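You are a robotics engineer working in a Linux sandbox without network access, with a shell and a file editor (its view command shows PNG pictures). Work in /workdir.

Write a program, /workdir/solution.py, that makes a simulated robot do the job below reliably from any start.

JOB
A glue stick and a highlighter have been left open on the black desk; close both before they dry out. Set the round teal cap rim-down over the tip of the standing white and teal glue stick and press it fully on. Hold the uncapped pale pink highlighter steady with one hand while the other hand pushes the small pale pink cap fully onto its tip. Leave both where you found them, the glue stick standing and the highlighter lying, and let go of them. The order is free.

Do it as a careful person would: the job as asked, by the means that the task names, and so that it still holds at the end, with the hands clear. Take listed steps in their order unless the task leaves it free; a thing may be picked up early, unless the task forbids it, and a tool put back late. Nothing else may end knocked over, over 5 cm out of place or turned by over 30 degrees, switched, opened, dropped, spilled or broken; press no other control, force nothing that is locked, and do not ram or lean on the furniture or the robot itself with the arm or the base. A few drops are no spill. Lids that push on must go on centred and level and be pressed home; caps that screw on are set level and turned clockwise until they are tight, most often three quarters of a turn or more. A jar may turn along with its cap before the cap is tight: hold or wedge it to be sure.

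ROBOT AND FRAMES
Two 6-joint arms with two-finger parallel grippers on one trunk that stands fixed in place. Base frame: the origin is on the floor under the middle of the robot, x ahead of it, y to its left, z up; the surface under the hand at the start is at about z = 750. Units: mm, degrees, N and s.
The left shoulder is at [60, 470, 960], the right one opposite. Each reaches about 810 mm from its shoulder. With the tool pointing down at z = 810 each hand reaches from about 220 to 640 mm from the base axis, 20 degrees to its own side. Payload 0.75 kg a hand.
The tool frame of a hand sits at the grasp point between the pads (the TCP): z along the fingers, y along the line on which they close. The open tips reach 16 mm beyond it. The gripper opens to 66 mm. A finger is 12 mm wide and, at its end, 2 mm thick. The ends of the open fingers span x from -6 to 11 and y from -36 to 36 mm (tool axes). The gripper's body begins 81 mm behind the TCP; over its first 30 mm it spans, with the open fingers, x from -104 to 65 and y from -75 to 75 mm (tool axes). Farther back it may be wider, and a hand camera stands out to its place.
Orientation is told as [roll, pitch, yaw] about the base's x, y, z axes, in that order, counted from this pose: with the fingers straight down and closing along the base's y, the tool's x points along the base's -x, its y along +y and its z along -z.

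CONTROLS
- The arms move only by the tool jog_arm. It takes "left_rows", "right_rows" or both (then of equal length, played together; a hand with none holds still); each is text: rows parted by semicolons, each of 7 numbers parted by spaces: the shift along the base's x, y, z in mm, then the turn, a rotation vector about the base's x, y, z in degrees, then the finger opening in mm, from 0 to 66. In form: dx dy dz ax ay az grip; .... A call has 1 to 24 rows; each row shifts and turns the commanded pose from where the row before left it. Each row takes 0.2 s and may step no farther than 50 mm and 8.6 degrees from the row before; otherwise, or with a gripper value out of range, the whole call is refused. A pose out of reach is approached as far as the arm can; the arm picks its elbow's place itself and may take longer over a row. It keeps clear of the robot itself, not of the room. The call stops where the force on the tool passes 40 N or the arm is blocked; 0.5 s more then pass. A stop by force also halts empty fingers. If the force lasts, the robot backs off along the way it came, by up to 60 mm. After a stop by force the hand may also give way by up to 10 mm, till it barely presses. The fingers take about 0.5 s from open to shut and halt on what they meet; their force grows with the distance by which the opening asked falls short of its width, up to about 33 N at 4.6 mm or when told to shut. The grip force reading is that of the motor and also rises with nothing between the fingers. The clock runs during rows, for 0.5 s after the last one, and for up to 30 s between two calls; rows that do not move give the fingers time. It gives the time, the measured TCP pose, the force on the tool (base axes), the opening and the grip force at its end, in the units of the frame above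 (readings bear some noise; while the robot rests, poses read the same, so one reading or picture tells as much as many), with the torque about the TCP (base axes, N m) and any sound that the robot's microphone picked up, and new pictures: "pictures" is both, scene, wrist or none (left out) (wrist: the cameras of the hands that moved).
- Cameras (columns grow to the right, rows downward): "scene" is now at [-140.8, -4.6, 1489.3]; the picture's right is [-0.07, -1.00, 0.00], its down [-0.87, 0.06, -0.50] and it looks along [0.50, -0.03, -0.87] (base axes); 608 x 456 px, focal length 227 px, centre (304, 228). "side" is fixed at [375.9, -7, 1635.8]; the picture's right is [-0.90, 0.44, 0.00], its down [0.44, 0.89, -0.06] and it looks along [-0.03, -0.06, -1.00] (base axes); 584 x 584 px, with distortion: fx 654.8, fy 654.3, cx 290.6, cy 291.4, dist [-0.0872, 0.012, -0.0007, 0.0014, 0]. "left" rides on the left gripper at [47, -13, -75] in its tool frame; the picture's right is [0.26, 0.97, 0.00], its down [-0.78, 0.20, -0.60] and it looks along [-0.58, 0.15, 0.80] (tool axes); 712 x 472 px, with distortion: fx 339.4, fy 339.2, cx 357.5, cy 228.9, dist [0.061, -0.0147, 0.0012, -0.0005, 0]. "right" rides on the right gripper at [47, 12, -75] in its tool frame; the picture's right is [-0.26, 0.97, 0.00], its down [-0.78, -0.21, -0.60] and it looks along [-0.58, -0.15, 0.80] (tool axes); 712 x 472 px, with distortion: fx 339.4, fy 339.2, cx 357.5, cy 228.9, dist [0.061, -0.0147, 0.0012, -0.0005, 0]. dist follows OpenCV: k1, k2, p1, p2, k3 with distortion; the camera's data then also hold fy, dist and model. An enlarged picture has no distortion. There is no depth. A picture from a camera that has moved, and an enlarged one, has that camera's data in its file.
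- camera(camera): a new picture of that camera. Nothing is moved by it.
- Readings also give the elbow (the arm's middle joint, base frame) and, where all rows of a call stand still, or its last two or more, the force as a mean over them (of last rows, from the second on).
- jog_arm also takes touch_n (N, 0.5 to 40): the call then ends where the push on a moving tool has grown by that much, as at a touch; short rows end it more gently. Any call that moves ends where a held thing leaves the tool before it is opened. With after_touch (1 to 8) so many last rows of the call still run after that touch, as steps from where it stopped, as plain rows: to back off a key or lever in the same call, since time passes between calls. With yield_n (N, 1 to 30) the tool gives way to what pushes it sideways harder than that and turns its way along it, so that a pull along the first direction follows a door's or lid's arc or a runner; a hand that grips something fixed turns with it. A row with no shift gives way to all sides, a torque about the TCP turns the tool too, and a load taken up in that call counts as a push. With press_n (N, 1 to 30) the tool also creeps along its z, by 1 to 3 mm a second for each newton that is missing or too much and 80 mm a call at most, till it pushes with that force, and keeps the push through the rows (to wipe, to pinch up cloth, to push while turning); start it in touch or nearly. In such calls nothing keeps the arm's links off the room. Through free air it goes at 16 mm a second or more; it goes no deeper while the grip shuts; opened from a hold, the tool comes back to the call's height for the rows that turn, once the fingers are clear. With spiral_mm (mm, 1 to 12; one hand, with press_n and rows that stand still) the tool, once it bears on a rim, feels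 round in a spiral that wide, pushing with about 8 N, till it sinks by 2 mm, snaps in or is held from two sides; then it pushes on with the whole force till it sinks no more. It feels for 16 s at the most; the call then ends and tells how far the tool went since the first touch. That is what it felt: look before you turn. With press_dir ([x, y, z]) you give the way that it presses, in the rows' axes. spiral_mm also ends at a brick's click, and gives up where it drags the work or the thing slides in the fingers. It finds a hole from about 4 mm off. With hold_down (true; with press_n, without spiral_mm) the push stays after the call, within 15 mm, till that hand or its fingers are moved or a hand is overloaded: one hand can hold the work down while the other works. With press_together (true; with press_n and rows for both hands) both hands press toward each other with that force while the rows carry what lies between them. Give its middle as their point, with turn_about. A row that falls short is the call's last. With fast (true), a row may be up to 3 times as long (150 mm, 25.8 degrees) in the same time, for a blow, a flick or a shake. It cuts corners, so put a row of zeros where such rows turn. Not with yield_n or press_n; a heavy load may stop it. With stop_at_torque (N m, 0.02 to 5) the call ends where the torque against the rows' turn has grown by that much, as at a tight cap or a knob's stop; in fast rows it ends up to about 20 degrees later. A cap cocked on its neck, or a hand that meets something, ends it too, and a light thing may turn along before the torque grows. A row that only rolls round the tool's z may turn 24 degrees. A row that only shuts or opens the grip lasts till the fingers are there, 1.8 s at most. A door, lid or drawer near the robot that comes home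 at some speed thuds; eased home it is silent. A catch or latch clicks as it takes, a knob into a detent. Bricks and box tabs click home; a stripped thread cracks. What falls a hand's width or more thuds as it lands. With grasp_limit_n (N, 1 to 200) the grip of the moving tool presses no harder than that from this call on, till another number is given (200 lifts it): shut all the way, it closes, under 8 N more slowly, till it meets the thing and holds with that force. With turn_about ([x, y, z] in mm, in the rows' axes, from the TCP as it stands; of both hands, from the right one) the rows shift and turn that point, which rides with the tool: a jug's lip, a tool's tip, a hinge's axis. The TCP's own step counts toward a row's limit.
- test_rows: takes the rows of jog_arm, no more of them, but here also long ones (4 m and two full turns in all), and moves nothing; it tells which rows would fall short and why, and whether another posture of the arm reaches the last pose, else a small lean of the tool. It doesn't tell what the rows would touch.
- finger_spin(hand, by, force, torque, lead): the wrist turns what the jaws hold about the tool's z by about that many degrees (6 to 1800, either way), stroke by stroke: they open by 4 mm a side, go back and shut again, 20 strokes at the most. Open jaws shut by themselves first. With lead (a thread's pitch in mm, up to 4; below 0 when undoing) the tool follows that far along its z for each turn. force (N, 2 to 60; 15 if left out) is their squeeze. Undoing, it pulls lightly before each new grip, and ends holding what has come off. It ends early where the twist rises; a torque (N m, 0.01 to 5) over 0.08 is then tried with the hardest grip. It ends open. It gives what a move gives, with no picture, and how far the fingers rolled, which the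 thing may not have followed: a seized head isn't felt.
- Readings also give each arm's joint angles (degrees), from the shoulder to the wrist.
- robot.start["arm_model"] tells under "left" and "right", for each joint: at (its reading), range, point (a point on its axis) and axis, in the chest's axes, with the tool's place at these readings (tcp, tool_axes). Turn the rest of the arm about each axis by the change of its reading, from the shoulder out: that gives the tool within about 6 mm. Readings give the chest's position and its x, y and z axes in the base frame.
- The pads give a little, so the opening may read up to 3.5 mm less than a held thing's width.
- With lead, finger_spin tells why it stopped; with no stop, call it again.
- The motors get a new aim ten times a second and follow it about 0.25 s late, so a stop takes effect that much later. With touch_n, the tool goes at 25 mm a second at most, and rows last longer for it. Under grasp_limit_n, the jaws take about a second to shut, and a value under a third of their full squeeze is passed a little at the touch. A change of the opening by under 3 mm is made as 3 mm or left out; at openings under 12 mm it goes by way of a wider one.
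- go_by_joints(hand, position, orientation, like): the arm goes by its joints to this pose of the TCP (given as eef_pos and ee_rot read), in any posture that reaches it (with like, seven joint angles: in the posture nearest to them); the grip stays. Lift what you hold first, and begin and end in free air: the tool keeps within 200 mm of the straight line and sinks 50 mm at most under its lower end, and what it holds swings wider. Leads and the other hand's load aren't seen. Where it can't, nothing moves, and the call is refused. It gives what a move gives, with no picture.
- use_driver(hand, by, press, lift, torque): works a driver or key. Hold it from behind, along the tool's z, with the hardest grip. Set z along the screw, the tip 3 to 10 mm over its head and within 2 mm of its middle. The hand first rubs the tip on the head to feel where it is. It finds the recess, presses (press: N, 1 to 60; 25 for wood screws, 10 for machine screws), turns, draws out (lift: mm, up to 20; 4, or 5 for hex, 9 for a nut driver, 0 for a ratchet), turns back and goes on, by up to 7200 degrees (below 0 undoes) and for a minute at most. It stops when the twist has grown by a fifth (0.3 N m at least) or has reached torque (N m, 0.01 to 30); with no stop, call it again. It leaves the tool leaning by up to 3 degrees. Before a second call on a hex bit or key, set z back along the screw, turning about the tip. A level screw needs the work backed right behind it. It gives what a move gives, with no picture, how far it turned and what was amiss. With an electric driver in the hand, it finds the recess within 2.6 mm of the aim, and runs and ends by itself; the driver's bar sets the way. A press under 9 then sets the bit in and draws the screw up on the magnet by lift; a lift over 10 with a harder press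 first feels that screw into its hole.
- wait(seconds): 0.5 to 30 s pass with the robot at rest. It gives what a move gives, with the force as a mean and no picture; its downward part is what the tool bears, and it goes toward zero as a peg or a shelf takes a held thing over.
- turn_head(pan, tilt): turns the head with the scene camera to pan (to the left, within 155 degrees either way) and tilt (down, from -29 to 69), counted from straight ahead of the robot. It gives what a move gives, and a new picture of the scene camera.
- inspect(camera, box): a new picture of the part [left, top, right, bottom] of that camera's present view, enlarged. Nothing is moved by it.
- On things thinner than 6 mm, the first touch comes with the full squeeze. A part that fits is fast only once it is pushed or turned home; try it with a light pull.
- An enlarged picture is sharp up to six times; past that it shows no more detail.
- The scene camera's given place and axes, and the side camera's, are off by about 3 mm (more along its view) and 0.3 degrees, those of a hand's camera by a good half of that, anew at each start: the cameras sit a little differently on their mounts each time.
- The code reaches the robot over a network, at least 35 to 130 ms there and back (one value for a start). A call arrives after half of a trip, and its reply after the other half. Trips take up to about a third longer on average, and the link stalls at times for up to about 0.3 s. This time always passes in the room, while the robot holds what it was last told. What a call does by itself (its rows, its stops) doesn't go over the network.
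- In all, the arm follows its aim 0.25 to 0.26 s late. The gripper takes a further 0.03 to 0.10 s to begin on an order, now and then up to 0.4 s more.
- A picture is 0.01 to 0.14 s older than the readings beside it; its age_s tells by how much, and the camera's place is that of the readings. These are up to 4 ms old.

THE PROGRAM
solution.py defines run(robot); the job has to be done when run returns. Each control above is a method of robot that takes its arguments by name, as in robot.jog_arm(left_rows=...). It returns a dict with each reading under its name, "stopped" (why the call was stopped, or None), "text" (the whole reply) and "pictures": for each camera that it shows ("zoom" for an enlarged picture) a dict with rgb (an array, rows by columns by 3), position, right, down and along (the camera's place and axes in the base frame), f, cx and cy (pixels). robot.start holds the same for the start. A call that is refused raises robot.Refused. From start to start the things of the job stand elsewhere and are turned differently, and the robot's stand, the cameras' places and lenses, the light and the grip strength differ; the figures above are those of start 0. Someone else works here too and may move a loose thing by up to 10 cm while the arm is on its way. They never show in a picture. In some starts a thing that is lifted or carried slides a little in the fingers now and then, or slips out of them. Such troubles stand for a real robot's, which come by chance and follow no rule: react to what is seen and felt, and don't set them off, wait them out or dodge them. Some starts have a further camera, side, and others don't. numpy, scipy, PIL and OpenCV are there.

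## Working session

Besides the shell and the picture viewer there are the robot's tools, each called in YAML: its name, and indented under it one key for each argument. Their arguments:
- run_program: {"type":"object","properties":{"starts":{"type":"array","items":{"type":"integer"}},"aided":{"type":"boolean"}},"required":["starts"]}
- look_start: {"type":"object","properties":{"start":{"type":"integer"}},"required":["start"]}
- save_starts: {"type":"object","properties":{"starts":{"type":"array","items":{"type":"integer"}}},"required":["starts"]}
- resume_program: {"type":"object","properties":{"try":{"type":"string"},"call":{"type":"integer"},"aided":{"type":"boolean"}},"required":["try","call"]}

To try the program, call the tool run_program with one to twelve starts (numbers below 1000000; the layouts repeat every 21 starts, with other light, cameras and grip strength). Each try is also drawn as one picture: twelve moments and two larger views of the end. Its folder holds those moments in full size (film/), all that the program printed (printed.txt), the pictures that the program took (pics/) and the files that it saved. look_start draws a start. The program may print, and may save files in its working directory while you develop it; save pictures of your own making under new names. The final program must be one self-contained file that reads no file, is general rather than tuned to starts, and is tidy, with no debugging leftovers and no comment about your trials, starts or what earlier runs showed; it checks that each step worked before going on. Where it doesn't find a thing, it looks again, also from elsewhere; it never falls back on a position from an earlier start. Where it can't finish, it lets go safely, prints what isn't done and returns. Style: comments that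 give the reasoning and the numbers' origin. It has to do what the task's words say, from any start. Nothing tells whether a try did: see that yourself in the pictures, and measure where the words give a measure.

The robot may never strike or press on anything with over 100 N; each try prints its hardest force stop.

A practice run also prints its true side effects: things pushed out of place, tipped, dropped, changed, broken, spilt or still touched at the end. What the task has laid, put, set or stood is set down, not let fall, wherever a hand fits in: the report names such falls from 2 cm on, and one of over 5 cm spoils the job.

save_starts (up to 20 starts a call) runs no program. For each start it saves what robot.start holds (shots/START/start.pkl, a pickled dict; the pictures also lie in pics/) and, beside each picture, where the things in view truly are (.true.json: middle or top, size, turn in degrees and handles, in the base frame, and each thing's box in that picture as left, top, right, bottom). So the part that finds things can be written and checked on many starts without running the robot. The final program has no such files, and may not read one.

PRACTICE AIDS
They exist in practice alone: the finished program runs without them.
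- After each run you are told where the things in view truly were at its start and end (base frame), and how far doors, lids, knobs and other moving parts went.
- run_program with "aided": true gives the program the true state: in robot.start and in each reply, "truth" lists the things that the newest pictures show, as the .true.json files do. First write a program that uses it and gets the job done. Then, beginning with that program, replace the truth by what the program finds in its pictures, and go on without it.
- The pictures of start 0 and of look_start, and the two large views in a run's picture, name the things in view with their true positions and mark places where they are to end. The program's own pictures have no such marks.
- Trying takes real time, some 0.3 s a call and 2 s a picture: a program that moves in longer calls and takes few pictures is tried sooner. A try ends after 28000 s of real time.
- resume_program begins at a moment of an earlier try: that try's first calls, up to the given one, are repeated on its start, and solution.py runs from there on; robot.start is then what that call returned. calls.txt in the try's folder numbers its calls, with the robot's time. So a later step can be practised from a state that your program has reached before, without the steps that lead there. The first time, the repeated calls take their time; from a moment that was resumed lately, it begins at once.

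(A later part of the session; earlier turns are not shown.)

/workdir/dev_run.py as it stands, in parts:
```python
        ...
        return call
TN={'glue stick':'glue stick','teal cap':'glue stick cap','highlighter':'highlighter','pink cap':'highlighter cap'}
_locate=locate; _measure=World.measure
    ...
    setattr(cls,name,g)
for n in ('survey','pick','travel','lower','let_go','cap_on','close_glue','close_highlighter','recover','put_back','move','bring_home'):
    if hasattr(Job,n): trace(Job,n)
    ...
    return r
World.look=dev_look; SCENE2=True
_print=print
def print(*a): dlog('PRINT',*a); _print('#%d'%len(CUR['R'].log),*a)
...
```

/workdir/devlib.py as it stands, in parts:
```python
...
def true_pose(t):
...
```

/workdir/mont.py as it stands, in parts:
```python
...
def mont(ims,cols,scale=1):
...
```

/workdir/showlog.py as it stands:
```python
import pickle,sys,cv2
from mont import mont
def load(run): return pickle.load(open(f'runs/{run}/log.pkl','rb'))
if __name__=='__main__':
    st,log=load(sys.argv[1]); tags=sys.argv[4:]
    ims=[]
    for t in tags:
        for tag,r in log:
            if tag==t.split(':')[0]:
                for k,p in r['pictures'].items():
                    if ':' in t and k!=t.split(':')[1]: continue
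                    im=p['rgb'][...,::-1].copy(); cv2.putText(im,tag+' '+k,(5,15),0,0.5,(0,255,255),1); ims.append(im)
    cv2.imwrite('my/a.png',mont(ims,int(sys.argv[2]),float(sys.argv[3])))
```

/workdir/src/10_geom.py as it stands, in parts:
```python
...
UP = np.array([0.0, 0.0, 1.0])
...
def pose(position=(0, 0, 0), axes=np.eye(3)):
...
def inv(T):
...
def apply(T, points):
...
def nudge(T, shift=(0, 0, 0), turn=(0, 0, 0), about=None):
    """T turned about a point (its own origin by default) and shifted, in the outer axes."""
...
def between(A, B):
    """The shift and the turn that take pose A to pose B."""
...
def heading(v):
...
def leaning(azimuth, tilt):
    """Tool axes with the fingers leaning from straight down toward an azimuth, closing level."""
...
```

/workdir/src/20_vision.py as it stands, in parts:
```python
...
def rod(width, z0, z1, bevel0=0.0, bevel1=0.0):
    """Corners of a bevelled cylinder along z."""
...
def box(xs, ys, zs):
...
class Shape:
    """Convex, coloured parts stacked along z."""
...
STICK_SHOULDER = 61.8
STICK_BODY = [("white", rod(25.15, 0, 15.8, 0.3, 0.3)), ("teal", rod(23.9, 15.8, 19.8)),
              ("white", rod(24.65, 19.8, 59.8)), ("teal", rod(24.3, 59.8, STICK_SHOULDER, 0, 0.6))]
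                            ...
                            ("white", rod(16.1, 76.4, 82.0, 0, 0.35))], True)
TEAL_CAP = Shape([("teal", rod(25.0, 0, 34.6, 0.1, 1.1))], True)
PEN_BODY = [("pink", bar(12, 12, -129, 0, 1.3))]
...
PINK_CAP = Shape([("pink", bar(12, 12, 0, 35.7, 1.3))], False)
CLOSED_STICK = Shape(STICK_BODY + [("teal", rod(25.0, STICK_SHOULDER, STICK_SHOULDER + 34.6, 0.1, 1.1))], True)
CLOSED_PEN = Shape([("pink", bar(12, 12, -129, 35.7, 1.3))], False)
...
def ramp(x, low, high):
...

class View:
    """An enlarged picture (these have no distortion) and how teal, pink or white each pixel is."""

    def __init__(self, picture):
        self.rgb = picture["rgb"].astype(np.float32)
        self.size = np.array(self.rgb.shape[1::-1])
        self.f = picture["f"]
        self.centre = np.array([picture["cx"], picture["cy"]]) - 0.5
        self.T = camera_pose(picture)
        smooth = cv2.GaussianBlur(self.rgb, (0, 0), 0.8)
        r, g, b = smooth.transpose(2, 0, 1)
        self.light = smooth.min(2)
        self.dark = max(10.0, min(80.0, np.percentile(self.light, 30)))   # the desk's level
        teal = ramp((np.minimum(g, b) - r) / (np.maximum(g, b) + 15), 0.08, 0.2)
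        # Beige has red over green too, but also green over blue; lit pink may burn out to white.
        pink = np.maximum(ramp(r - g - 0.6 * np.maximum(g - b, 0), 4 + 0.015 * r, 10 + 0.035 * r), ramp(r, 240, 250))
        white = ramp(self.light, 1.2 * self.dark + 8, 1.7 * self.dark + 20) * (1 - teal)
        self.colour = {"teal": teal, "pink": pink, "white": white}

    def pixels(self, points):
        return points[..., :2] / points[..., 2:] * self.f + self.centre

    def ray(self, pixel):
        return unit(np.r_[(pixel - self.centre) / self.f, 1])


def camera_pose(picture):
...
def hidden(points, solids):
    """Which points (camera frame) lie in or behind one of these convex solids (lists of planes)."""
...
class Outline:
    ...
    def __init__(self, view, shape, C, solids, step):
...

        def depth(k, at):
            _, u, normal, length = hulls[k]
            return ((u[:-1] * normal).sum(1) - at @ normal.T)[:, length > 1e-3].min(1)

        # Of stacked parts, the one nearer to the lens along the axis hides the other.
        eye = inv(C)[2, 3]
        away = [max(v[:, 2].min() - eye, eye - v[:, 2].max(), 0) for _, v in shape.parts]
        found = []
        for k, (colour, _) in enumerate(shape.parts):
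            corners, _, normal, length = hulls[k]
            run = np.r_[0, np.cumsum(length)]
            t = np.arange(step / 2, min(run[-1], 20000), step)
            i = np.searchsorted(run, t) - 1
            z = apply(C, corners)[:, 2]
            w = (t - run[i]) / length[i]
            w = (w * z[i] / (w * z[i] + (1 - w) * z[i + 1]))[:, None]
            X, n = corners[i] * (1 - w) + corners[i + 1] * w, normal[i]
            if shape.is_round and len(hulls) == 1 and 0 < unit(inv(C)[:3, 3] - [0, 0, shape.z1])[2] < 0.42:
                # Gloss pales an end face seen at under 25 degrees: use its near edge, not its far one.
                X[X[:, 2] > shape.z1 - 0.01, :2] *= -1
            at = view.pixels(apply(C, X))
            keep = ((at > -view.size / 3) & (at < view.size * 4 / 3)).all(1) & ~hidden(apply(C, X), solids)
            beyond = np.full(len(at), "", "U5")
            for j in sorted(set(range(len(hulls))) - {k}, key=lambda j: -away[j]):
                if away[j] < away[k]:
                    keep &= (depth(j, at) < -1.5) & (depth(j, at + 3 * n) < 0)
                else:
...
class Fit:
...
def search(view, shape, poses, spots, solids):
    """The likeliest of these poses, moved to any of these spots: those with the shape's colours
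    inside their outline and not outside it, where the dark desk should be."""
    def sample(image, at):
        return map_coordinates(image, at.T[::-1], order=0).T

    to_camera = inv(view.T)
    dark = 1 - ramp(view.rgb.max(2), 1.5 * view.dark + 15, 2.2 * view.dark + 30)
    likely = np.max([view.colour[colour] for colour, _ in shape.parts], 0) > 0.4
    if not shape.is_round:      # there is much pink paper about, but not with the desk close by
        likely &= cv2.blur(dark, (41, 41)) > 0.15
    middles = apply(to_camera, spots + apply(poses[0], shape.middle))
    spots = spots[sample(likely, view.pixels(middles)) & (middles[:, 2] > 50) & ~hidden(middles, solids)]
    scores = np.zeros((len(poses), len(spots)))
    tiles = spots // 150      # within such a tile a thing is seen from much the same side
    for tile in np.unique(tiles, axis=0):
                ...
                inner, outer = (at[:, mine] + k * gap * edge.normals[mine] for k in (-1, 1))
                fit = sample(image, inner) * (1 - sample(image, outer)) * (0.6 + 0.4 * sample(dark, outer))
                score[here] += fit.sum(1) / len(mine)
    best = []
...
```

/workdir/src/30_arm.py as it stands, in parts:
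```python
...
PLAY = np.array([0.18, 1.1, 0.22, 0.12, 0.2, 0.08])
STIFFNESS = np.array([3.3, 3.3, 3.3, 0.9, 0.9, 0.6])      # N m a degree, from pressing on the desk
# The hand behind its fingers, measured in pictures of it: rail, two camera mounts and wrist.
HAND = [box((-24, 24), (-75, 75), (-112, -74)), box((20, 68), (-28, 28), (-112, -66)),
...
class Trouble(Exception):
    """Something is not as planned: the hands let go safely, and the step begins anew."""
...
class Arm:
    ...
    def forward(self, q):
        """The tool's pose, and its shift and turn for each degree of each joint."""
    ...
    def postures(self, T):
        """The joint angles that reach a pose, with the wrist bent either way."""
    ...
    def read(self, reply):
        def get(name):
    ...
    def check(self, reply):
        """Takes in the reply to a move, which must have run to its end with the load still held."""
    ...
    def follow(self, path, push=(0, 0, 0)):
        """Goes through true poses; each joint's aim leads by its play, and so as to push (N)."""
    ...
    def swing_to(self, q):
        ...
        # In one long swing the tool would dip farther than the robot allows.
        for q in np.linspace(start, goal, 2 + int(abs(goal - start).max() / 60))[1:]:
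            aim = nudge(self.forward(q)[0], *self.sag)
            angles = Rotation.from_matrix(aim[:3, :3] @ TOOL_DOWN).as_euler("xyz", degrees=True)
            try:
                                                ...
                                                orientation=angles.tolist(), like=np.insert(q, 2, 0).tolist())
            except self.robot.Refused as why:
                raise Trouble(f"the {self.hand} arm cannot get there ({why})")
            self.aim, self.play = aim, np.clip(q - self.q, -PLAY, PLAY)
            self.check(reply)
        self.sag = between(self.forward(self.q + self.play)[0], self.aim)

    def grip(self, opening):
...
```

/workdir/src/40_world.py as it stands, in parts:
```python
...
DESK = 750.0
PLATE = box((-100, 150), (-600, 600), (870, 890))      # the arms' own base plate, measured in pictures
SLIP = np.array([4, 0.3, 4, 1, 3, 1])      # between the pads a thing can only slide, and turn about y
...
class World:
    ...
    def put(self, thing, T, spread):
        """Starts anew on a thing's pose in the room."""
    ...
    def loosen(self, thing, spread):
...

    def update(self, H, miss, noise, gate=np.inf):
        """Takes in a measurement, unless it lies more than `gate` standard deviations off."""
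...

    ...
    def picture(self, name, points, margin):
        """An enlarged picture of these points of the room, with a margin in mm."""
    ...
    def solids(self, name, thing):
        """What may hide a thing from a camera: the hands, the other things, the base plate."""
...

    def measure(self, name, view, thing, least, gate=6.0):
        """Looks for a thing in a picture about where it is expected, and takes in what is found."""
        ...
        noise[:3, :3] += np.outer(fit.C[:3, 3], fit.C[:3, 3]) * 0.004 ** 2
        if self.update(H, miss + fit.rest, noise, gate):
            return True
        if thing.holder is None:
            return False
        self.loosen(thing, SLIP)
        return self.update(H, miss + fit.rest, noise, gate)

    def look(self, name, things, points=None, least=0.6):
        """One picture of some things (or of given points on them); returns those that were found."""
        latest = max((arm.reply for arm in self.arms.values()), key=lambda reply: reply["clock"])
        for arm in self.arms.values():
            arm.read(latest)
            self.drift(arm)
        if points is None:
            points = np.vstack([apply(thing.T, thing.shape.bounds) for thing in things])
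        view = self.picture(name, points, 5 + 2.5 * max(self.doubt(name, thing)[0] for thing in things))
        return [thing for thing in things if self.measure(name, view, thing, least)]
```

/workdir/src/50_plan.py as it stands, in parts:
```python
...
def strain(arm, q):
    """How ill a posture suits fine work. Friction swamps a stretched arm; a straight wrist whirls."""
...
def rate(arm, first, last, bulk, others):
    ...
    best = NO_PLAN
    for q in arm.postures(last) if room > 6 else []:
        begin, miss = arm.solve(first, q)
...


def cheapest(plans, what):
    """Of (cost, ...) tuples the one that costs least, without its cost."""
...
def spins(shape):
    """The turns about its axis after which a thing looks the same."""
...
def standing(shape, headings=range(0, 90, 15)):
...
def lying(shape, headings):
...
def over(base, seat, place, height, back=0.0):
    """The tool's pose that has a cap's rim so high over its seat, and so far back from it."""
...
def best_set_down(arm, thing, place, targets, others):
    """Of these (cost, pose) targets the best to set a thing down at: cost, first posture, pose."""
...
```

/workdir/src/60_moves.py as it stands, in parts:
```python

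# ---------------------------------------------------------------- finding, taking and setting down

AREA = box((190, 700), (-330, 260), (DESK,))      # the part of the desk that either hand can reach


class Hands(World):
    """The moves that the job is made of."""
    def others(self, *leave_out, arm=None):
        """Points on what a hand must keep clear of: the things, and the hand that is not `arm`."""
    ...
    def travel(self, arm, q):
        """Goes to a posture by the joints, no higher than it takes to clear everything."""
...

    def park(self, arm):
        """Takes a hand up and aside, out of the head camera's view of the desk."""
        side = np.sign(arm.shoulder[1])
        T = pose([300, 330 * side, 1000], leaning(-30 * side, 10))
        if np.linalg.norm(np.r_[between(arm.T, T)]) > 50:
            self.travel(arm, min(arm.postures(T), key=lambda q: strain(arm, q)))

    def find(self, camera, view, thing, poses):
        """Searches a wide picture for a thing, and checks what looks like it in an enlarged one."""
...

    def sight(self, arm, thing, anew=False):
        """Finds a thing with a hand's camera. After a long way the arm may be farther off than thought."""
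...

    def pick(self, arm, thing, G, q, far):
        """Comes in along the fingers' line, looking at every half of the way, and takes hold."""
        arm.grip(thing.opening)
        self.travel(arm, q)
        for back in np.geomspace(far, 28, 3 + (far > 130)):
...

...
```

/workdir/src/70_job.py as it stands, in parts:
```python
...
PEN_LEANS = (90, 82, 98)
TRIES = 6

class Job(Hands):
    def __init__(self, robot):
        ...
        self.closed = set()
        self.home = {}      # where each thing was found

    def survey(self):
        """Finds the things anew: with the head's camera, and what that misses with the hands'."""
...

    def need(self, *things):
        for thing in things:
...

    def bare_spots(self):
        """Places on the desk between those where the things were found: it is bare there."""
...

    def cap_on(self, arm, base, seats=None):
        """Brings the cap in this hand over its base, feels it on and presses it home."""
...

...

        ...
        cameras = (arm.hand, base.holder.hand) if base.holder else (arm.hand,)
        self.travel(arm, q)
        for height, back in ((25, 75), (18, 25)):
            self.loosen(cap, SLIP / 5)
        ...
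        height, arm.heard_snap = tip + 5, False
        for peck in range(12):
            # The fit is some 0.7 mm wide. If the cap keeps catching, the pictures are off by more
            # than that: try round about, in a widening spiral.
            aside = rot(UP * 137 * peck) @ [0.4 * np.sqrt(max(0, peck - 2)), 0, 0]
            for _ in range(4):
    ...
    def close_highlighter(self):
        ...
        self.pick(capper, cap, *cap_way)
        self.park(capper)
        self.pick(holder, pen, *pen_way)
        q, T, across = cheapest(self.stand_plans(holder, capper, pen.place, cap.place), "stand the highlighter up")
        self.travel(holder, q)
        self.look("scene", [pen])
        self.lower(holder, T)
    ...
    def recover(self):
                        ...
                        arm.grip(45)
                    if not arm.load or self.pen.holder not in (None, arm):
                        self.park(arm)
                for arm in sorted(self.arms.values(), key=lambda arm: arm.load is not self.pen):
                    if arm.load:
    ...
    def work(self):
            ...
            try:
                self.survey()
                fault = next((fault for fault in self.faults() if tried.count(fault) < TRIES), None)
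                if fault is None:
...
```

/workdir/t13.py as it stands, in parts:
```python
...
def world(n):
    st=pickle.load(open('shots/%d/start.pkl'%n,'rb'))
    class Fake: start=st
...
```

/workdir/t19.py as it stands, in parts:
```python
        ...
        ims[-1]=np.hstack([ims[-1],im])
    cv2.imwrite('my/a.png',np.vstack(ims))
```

```bash
cd /workdir && python3 - <<'EOF'
from devlib import *
import json
ims=[]
for n in (0,7,8):
    st=pickle.load(open('shots/%d/start.pkl'%n,'rb'))
    cam='side' if 'side' in st['pictures'] else 'scene'
    p=st['pictures'][cam]; T=inv(camera_pose(p))
    xs,ys=np.meshgrid(np.arange(800,100,-1.5),np.arange(400,-400,-1.5),indexing='ij')
    P=apply(T,np.stack([xs,ys,0*xs+750],-1)); u=P[...,:2]/P[...,2:]; k=p.get('dist',[0,0]); r2=(u**2).sum(-1,keepdims=True); u=u*(1+k[0]*r2+k[1]*r2**2)
    u=u*p['f']+[p['cx'],p['cy']]
    im=cv2.remap(p['rgb'][...,::-1].copy(),u[...,0].astype('f4'),u[...,1].astype('f4'),cv2.INTER_LINEAR); im=(255*(im/255.)**.7).astype(np.uint8)
    for x in range(200,800,100): cv2.putText(im,str(x),(0,int((800-x)/1.5)),0,.4,(0,255,255))
    for y in range(-300,400,100): cv2.putText(im,str(y),(int((400-y)/1.5),460),0,.4,(0,255,255))
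    ims.append(im)
cv2.imwrite('my/a.png',mont(ims,3,1.0))
EOF
```

```text
(no output)
```

View /workdir/my/a.png

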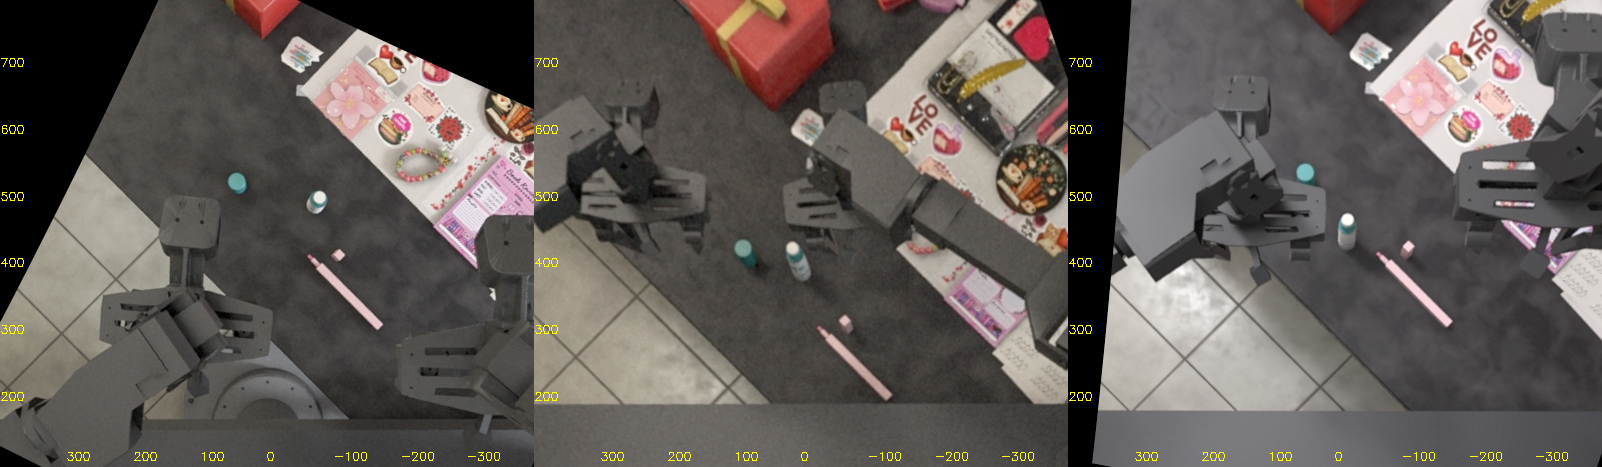

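```bash
cd /workdir && cp -r src src_v1 && python3 - <<'EOF'
def sub(p,a,b,n=1):
    s=open(p).read(); assert s.count(a)>=1,(p,a); open(p,'w').write(s.replace(a,b) if n==0 else s.replace(a,b,n))
V,A,W,P,M,J=['src/%s.py'%n for n in ('20_vision','30_arm','40_world','50_plan','60_moves','70_job')]
sub(V,'''TEAL_CAP = Shape([("teal", rod(25.0, 0, 34.6, 0.1, 1.1))], True)''','''TEAL_CAP = Shape([("teal", rod(25.27, 0, 35, 0.1, 1.1))], True)''')
sub(V,'''CLOSED_STICK = Shape(STICK_BODY + [("teal", rod(25.0, STICK_SHOULDER, STICK_SHOULDER + 34.6, 0.1, 1.1))], True)''',
 '''CLOSED_STICK = Shape(STICK_BODY + [("teal", TEAL_CAP.parts[0][1] + STICK_SHOULDER * UP)], True)''')
sub(A,'''        for q in np.linspace(start, goal, 2 + int(abs(goal - start).max() / 60))[1:]:
            aim = nudge(self.forward(q)[0], *self.sag)
''','''        for q in np.linspace(start, goal, 2 + int(abs(goal - start).max() / 60))[1:]:
            aim = nudge(self.forward(q)[0], *self.sag)
''')
sub(A,'''            except self.robot.Refused as why:
                raise Trouble(f"the {self.hand} arm cannot get there ({why})")
            self.aim, self.play = aim, np.clip(q - self.q, -PLAY, PLAY)
            self.check(reply)
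        self.sag''','''            except self.robot.Refused:      # its search is not sure to find this posture: lead it there
                self.follow([self.forward(p + self.offset)[0] for p in np.linspace(self.q, q, 16)[1:]])
            else:
                self.aim, self.play = aim, np.clip(q - self.q, -PLAY, PLAY)
                self.check(reply)
        if abs(self.q - goal).max() > 15:
            raise Trouble(f"the {self.hand} arm did not get where it was sent")
        self.sag''')
# a held thing that is not found may have slid
sub(W,'''        if self.update(H, miss + fit.rest, noise, gate):
            return True
        if thing.holder is None:
            return False
        self.loosen(thing, SLIP)
        return self.update(H, miss + fit.rest, noise, gate)
''','''        return self.update(H, miss + fit.rest, noise, gate=6)
''')
sub(W,"def measure(self, name, view, thing, least, gate=6.0):","def measure(self, name, view, thing, least):")
sub(W,"def update(self, H, miss, noise, gate=np.inf):","def update(self, H, miss, noise, gate):")
sub(W,'''        return [thing for thing in things if self.measure(name, view, thing, least)]''',
'''        found = []
        for thing in things:
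            if self.measure(name, view, thing, least):
                found.append(thing)
            elif thing.holder:      # it may have slid in the fingers
                before = self.P.copy()
                self.loosen(thing, SLIP)
                if self.measure(name, view, thing, least):
                    found.append(thing)
                else:
                    self.P = before
        return found''')
sub(P,"if room > 6 else []","if room > 3 else []")
EOF
sed -n 1,200p showlog.py | head -20; cat exp_pick.py | head -5; python3 - <<'EOF'
import json,glob
j=json.load(open(glob.glob('/workdir/shots/0/pics/*scene.true.json')[0])); j=j if isinstance(j,list) else j['things']
for t in j:
    if t['name'] in('glue stick cap','highlighter cap','highlighter','glue stick'): print(t)
EOF
```

```text
import pickle,sys,cv2
from mont import mont
def load(run): return pickle.load(open(f'runs/{run}/log.pkl','rb'))
if __name__=='__main__':
    st,log=load(sys.argv[1]); tags=sys.argv[4:]
    ims=[]
    for t in tags:
        for tag,r in log:
            if tag==t.split(':')[0]:
                for k,p in r['pictures'].items():
                    if ':' in t and k!=t.split(':')[1]: continue
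                    im=p['rgb'][...,::-1].copy(); cv2.putText(im,tag+' '+k,(5,15),0,0.5,(0,255,255),1); ims.append(im)
    cv2.imwrite('my/a.png',mont(ims,int(sys.argv[2]),float(sys.argv[3])))
def run(robot):
    R=Logged(robot); W=World(R); L,A=W.arms['left'],W.arms['right']; from_truth(W)
    def say(a,tag,goal=None):
        print(tag,'#%d'%len(R.log),a.T[:3,3],'err',np.r_[between(goal,a.T)] if goal is not None else '','off',a.offset,'F',a.force,'gap',a.gap,'q',a.q,a.reply['stopped'] or '')
    try:
{'name': 'glue stick', 'centre': [494.0, -74.0, 791.0], 'size': [24.0, 24.0, 82.0], 'yaw': 92.0, 'tilt': 0, 'foot_top_z': [750.0, 832.0], 'box': [307, 167, 313, 185]}
{'name': 'highlighter', 'centre': [364.0, -116.0, 756.0], 'size': [12.0, 12.0, 151.0], 'yaw': -45.0, 'tilt': 90, 'foot_top_z': [750.0, 762.0], 'box': [309, 196, 340, 218]}
{'name': 'glue stick cap', 'centre': [523.0, 42.0, 767.0], 'size': [25.0, 25.0, 35.0], 'yaw': -135.0, 'tilt': 0, 'foot_top_z': [750.0, 785.0], 'box': [279, 171, 285, 181]}
{'name': 'highlighter cap', 'centre': [417.0, -106.0, 768.0], 'size': [12.0, 12.0, 36.0], 'yaw': -135.0, 'tilt': 0, 'foot_top_z': [750.0, 786.0]}
```

```bash
cd /workdir && python3 - <<'EOF'
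def sub(p,a,b,n=1):
    s=open(p).read(); assert s.count(a)>=1,(p,a); open(p,'w').write(s.replace(a,b) if n==0 else s.replace(a,b,n))
V,A,W,P,M,J=['src/%s.py'%n for n in ('20_vision','30_arm','40_world','50_plan','60_moves','70_job')]
sub(V,'''        self.colour = {"teal": teal, "pink": pink, "white": white}
''','''        self.colour = {"teal": teal, "pink": pink, "white": white}
        self.desk = 1 - ramp(self.rgb.max(2), 1.5 * self.dark + 15, 2.2 * self.dark + 30)
''')
sub(V,'''    dark = 1 - ramp(view.rgb.max(2), 1.5 * view.dark + 15, 2.2 * view.dark + 30)
''','')
sub(V,"cv2.blur(dark,","cv2.blur(view.desk,"); sub(V,"sample(dark, outer)","sample(view.desk, outer)")
sub(V,'''    def sample(image, at):
        return map_coordinates(image, at.T[::-1], order=0).T

''','')
sub(V,'''class View:''','''def sample(image, at):
    return map_coordinates(image, at.T[::-1], order=0).T


class View:''')
# ---- finding things becomes a layer of its own
s=open(M).read()
i,j=s.index('    def find(self, camera'),s.index('    def sight(self')
s=s[:i]+s[j:]
s=s.replace('''# ---------------------------------------------------------------- finding, taking and setting down

AREA = box((190, 700), (-330, 260), (DESK,))      # the part of the desk that either hand can reach


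class Hands(World):''','''# ---------------------------------------------------------------- taking and setting down

class Hands(Desk):''')
s=s.replace('''    def park(self, arm):
        """Takes a hand up and aside, out of the head camera's view of the desk."""
        side = np.sign(arm.shoulder[1])
        T = pose([300, 330 * side, 1000], leaning(-30 * side, 10))
        if np.linalg.norm(np.r_[between(arm.T, T)]) > 50:
            self.travel(arm, min(arm.postures(T), key=lambda q: strain(arm, q)))
''','''    def approach(self, arm, q):
        """Travels to where a piece of work begins, and sees that nothing was moved meanwhile."""
        self.travel(arm, q)
        self.watch()

    def park(self, arm):
        """Takes an empty hand up and aside, out of the head camera's view of the desk."""
        side = np.sign(arm.shoulder[1])
        T = pose([300, 330 * side, 1000], leaning(-30 * side, 10))
        if np.linalg.norm(np.r_[between(arm.T, T)]) > 50:
            self.travel(arm, min(arm.postures(T), key=lambda q: strain(arm, q)))

    def stand_by(self, arm):
        """Holds a cap low over bare desk, far from the highlighter. If it slips, it is not lost."""
        cap, work = arm.load, self.home[self.pen][:3, 3] * [1, 1, 0]
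        targets = [(max(0, 350 - np.linalg.norm(spot - work)) / 10, T @ spin) for spot in self.bare_spots()
                   for T in [nudge(standing(cap.shape, [heading(spot - arm.shoulder)])[0], spot)]
                   for spin in spins(cap.shape)]
        self.travel(arm, cheapest([best_set_down(arm, cap, cap.place, targets, self.others(cap))], "stand by")[0])
''')
s=s.replace('''        arm.grip(thing.opening)
        self.travel(arm, q)''','''        arm.grip(thing.opening)
        self.approach(arm, q)''')
s=s.replace('''        self.travel(arm, q)
        if offset''','''        self.approach(arm, q)
        if offset''')
open(M,'w').write(s)
open('src/55_desk.py','w').write('''

# ---------------------------------------------------------------- finding the things on the desk

AREA = box((190, 700), (-330, 260), (DESK,))      # the part of the desk that either hand can reach


def grid(mm):
    low, high = AREA.min(0), AREA.max(0)
    return box(np.arange(low[0], high[0], mm), np.arange(low[1], high[1], mm), (0,))


class Desk(World):
    """Searches the desk, and remembers where each thing was found."""

    def __init__(self, robot):
        super().__init__(robot)
        self.home, self.overview = {}, None

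    def find(self, camera, view, thing, poses):
        """Searches a wide picture for a thing, and checks what looks like it in an enlarged one."""
        for T in search(view, thing.shape, poses, grid(3), self.solids(camera, thing)):
            self.put(thing, T, [4, 4, 0.3, 0.1, 0.1, 10])
            if self.look(camera, [thing], least=0.7):
                return True
        thing.place = None
        return False

    def seek(self, camera, view, thing):
        """Finds a thing the way it should stand or lie, or else fallen over."""
        headings = np.arange(0, 360, 5 if thing is self.pen else 15)
        if thing.shape is CLOSED_PEN:      # its ends look alike: it points much as it did
            headings = heading(self.home[thing][:3, 2]) + np.arange(-90, 90, 5)
        flat = lying(thing.shape, headings)
        if not self.find(camera, view, thing, flat if thing is self.pen else standing(thing.shape)):
            return thing is not self.pen and self.find(camera, view, thing, flat)
        if not thing.taken:
            self.home[thing] = thing.T
        return True

    def survey(self, things):
        """Finds these things anew: with the head's camera, and what that misses with the hands'."""
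        for thing in things:
            thing.place = None
        self.head_lens = self.robot.turn_head(pan=0, tilt=52)["pictures"]["scene"]
        self.overview = view = self.picture("scene", AREA, 0)
        for camera in ("scene", "left", "right"):
            if camera != "scene" and any(thing.place is None for thing in things):
                for thing in things:      # those that are found show how this hand truly stands
                    if thing.place is not None:
                        self.look(camera, [thing])
                view = self.picture(camera, AREA, 0)
            for thing in things:
                if thing.place is None:
                    self.seek(camera, view, thing)

    def watch(self):
        """Checks that nothing was moved. A hand's camera could not tell that from its own error."""
        for thing in self.things:
            if thing.place is not None and not thing.holder and not self.look("scene", [thing]):
                was, P = thing.T, self.P.copy()
                found = self.seek("scene", self.picture("scene", AREA, 0), thing)
                if found and np.linalg.norm(apply(thing.T - was, thing.shape.middle)) > 10:
                    raise Trouble(f"the {thing.name} has been moved")
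                thing.place, self.P = was, P      # an arm hides it

    def bare_spots(self):
        """Places near those where the things were found, with dark desk for 60 mm all round."""
        spots, view = grid(40), self.overview
        homes = np.array([apply(T, thing.shape.middle) * [1, 1, 0] for thing, T in self.home.items()])
        around = box(*[range(-60, 61, 8)] * 2, (DESK,))
        dark = sample(view.desk, view.pixels(apply(inv(view.T), spots[:, None] + around))).mean(1)
        return spots[(dark > 0.8) & (np.linalg.norm(spots[:, None] - homes, axis=2).min(1) < 140)]
''')
s=open(J).read()
i,j=s.index('    def survey(self):'),s.index('    def need(self')
s=s[:i]+s[j:]
i,j=s.index('    def bare_spots(self):'),s.index('    def cap_on(self')
s=s[:i]+s[j:]
s=s.replace('''        self.home = {}      # where each thing was found
''','')
s=s.replace('''                self.survey()
''','''                for arm in self.arms.values():
                    self.park(arm)
                self.survey([thing for thing in self.things
                             if not thing.holder and thing not in map(self.caps.get, self.closed)])
''')
s=s.replace('''        self.travel(arm, q)
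        for height, back''','''        self.approach(arm, q)
        for height, back''')
s=s.replace('''        self.park(capper)
        self.pick(holder''','''        self.stand_by(capper)
        self.pick(holder''')
s=s.replace('''        self.travel(holder, q)
''','''        self.approach(holder, q)
''')
s=s.replace('''                    if not arm.load or self.pen.holder not in (None, arm):
                        self.park(arm)
''','''                    if not arm.load:
                        self.park(arm)
                    elif self.pen.holder not in (None, arm):
                        self.stand_by(arm)
''')
s=s.replace("for peck in range(12):","for peck in range(25):").replace("0.4 * np.sqrt(max(0, peck - 2))","0.35 * np.sqrt(max(0, peck - 5))")
s=s.replace("TRIES = 6","TRIES = 8")
open(J,'w').write(s)
sub('dev_run.py','SCENE2=True','SCENE2=False')
sub('dev_run.py',"'survey','pick',","'survey','watch','stand_by','pick',")
EOF
cat > t21.py <<'EOF'
# bare spots on logged overview pictures
from devlib import *
ims=[]
for run in sys.argv[1:]:
    st,log=load(run)
    class Fake: start=st
    W=Desk(Fake); p=[r for _,r in log if r['call'][0]=='inspect'][0]['pictures']['zoom']; W.overview=v=View(p)
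    TN={'glue stick':'glue stick','teal cap':'glue stick cap','highlighter':'highlighter','pink cap':'highlighter cap'}
    tr={t['name']:t for _,r in log[30::-1] for t in r.get('truth') or []}
    W.home={t:true_pose(tr[TN[t.name]]) for t in W.things}
    sp=W.bare_spots(); im=p['rgb'][...,::-1].copy()
    for u in v.pixels(apply(inv(v.T),sp+DESK*UP)): cv2.circle(im,tuple(int(x) for x in u),2,(0,255,0),-1)
    cv2.putText(im,'%s %d dark %d'%(run,len(sp),v.dark),(5,20),0,.6,(0,255,255),2); ims.append(im)
cv2.imwrite('my/a.png',mont(ims,3,0.75))
EOF
python3 t21.py 021_start{3,5,6,7,8,9}
```

```text
(no output)
```

View /workdir/my/a.png

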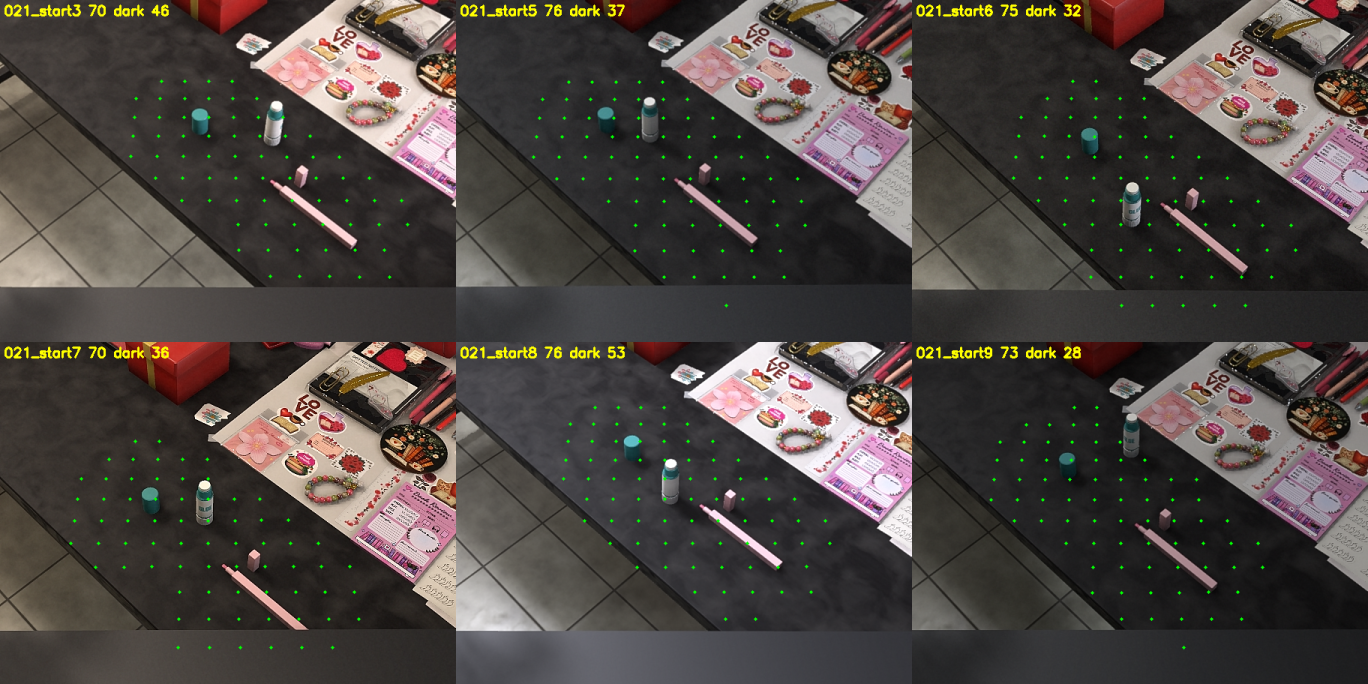

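```bash
cd /workdir && python3 - <<'EOF'
def sub(p,a,b,n=1):
    s=open(p).read(); assert s.count(a)>=1,(p,a); open(p,'w').write(s.replace(a,b) if n==0 else s.replace(a,b,n))
V='src/20_vision.py'
sub(V,'''        self.desk = 1 - ramp(self.rgb.max(2), 1.5 * self.dark + 15, 2.2 * self.dark + 30)
''','')
sub(V,'''    likely = np.max(''','''    dark = 1 - ramp(view.rgb.max(2), 1.5 * view.dark + 15, 2.2 * view.dark + 30)
    likely = np.max(''')
sub(V,"cv2.blur(view.desk,","cv2.blur(dark,"); sub(V,"sample(view.desk, outer)","sample(dark, outer)")
s=open('src/55_desk.py').read(); s=s[:s.index('    def bare_spots')]+'''    def bare_spots(self):
        """Places near those where the things were found, with the desk in sight for 60 mm all round."""
        spots, view = grid(40), self.overview
        homes = np.array([apply(T, thing.shape.middle) * [1, 1, 0] for thing, T in self.home.items()])
        spots = spots[np.linalg.norm(spots[:, None] - homes, axis=2).min(1) < 130]
        to_camera = inv(view.T)
        around = apply(to_camera, spots[:, None] + box(*[range(-60, 61, 8)] * 2, (DESK,)))
        # The floor is about twice as light as the desk. The plate is as dark, but its place is known.
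        dark = sample(view.light < 1.5 * view.dark, view.pixels(around))
        plate = hidden(apply(to_camera, spots + DESK * UP), [ConvexHull(apply(to_camera, PLATE)).equations])
        return spots[(dark.mean(1) > 0.85) & ~plate]
'''
open('src/55_desk.py','w').write(s)
EOF
python3 t21.py 021_start{3,5,6,7,8,9} 020_start1 020_start4 018_start2
```

```text
(no output)
```

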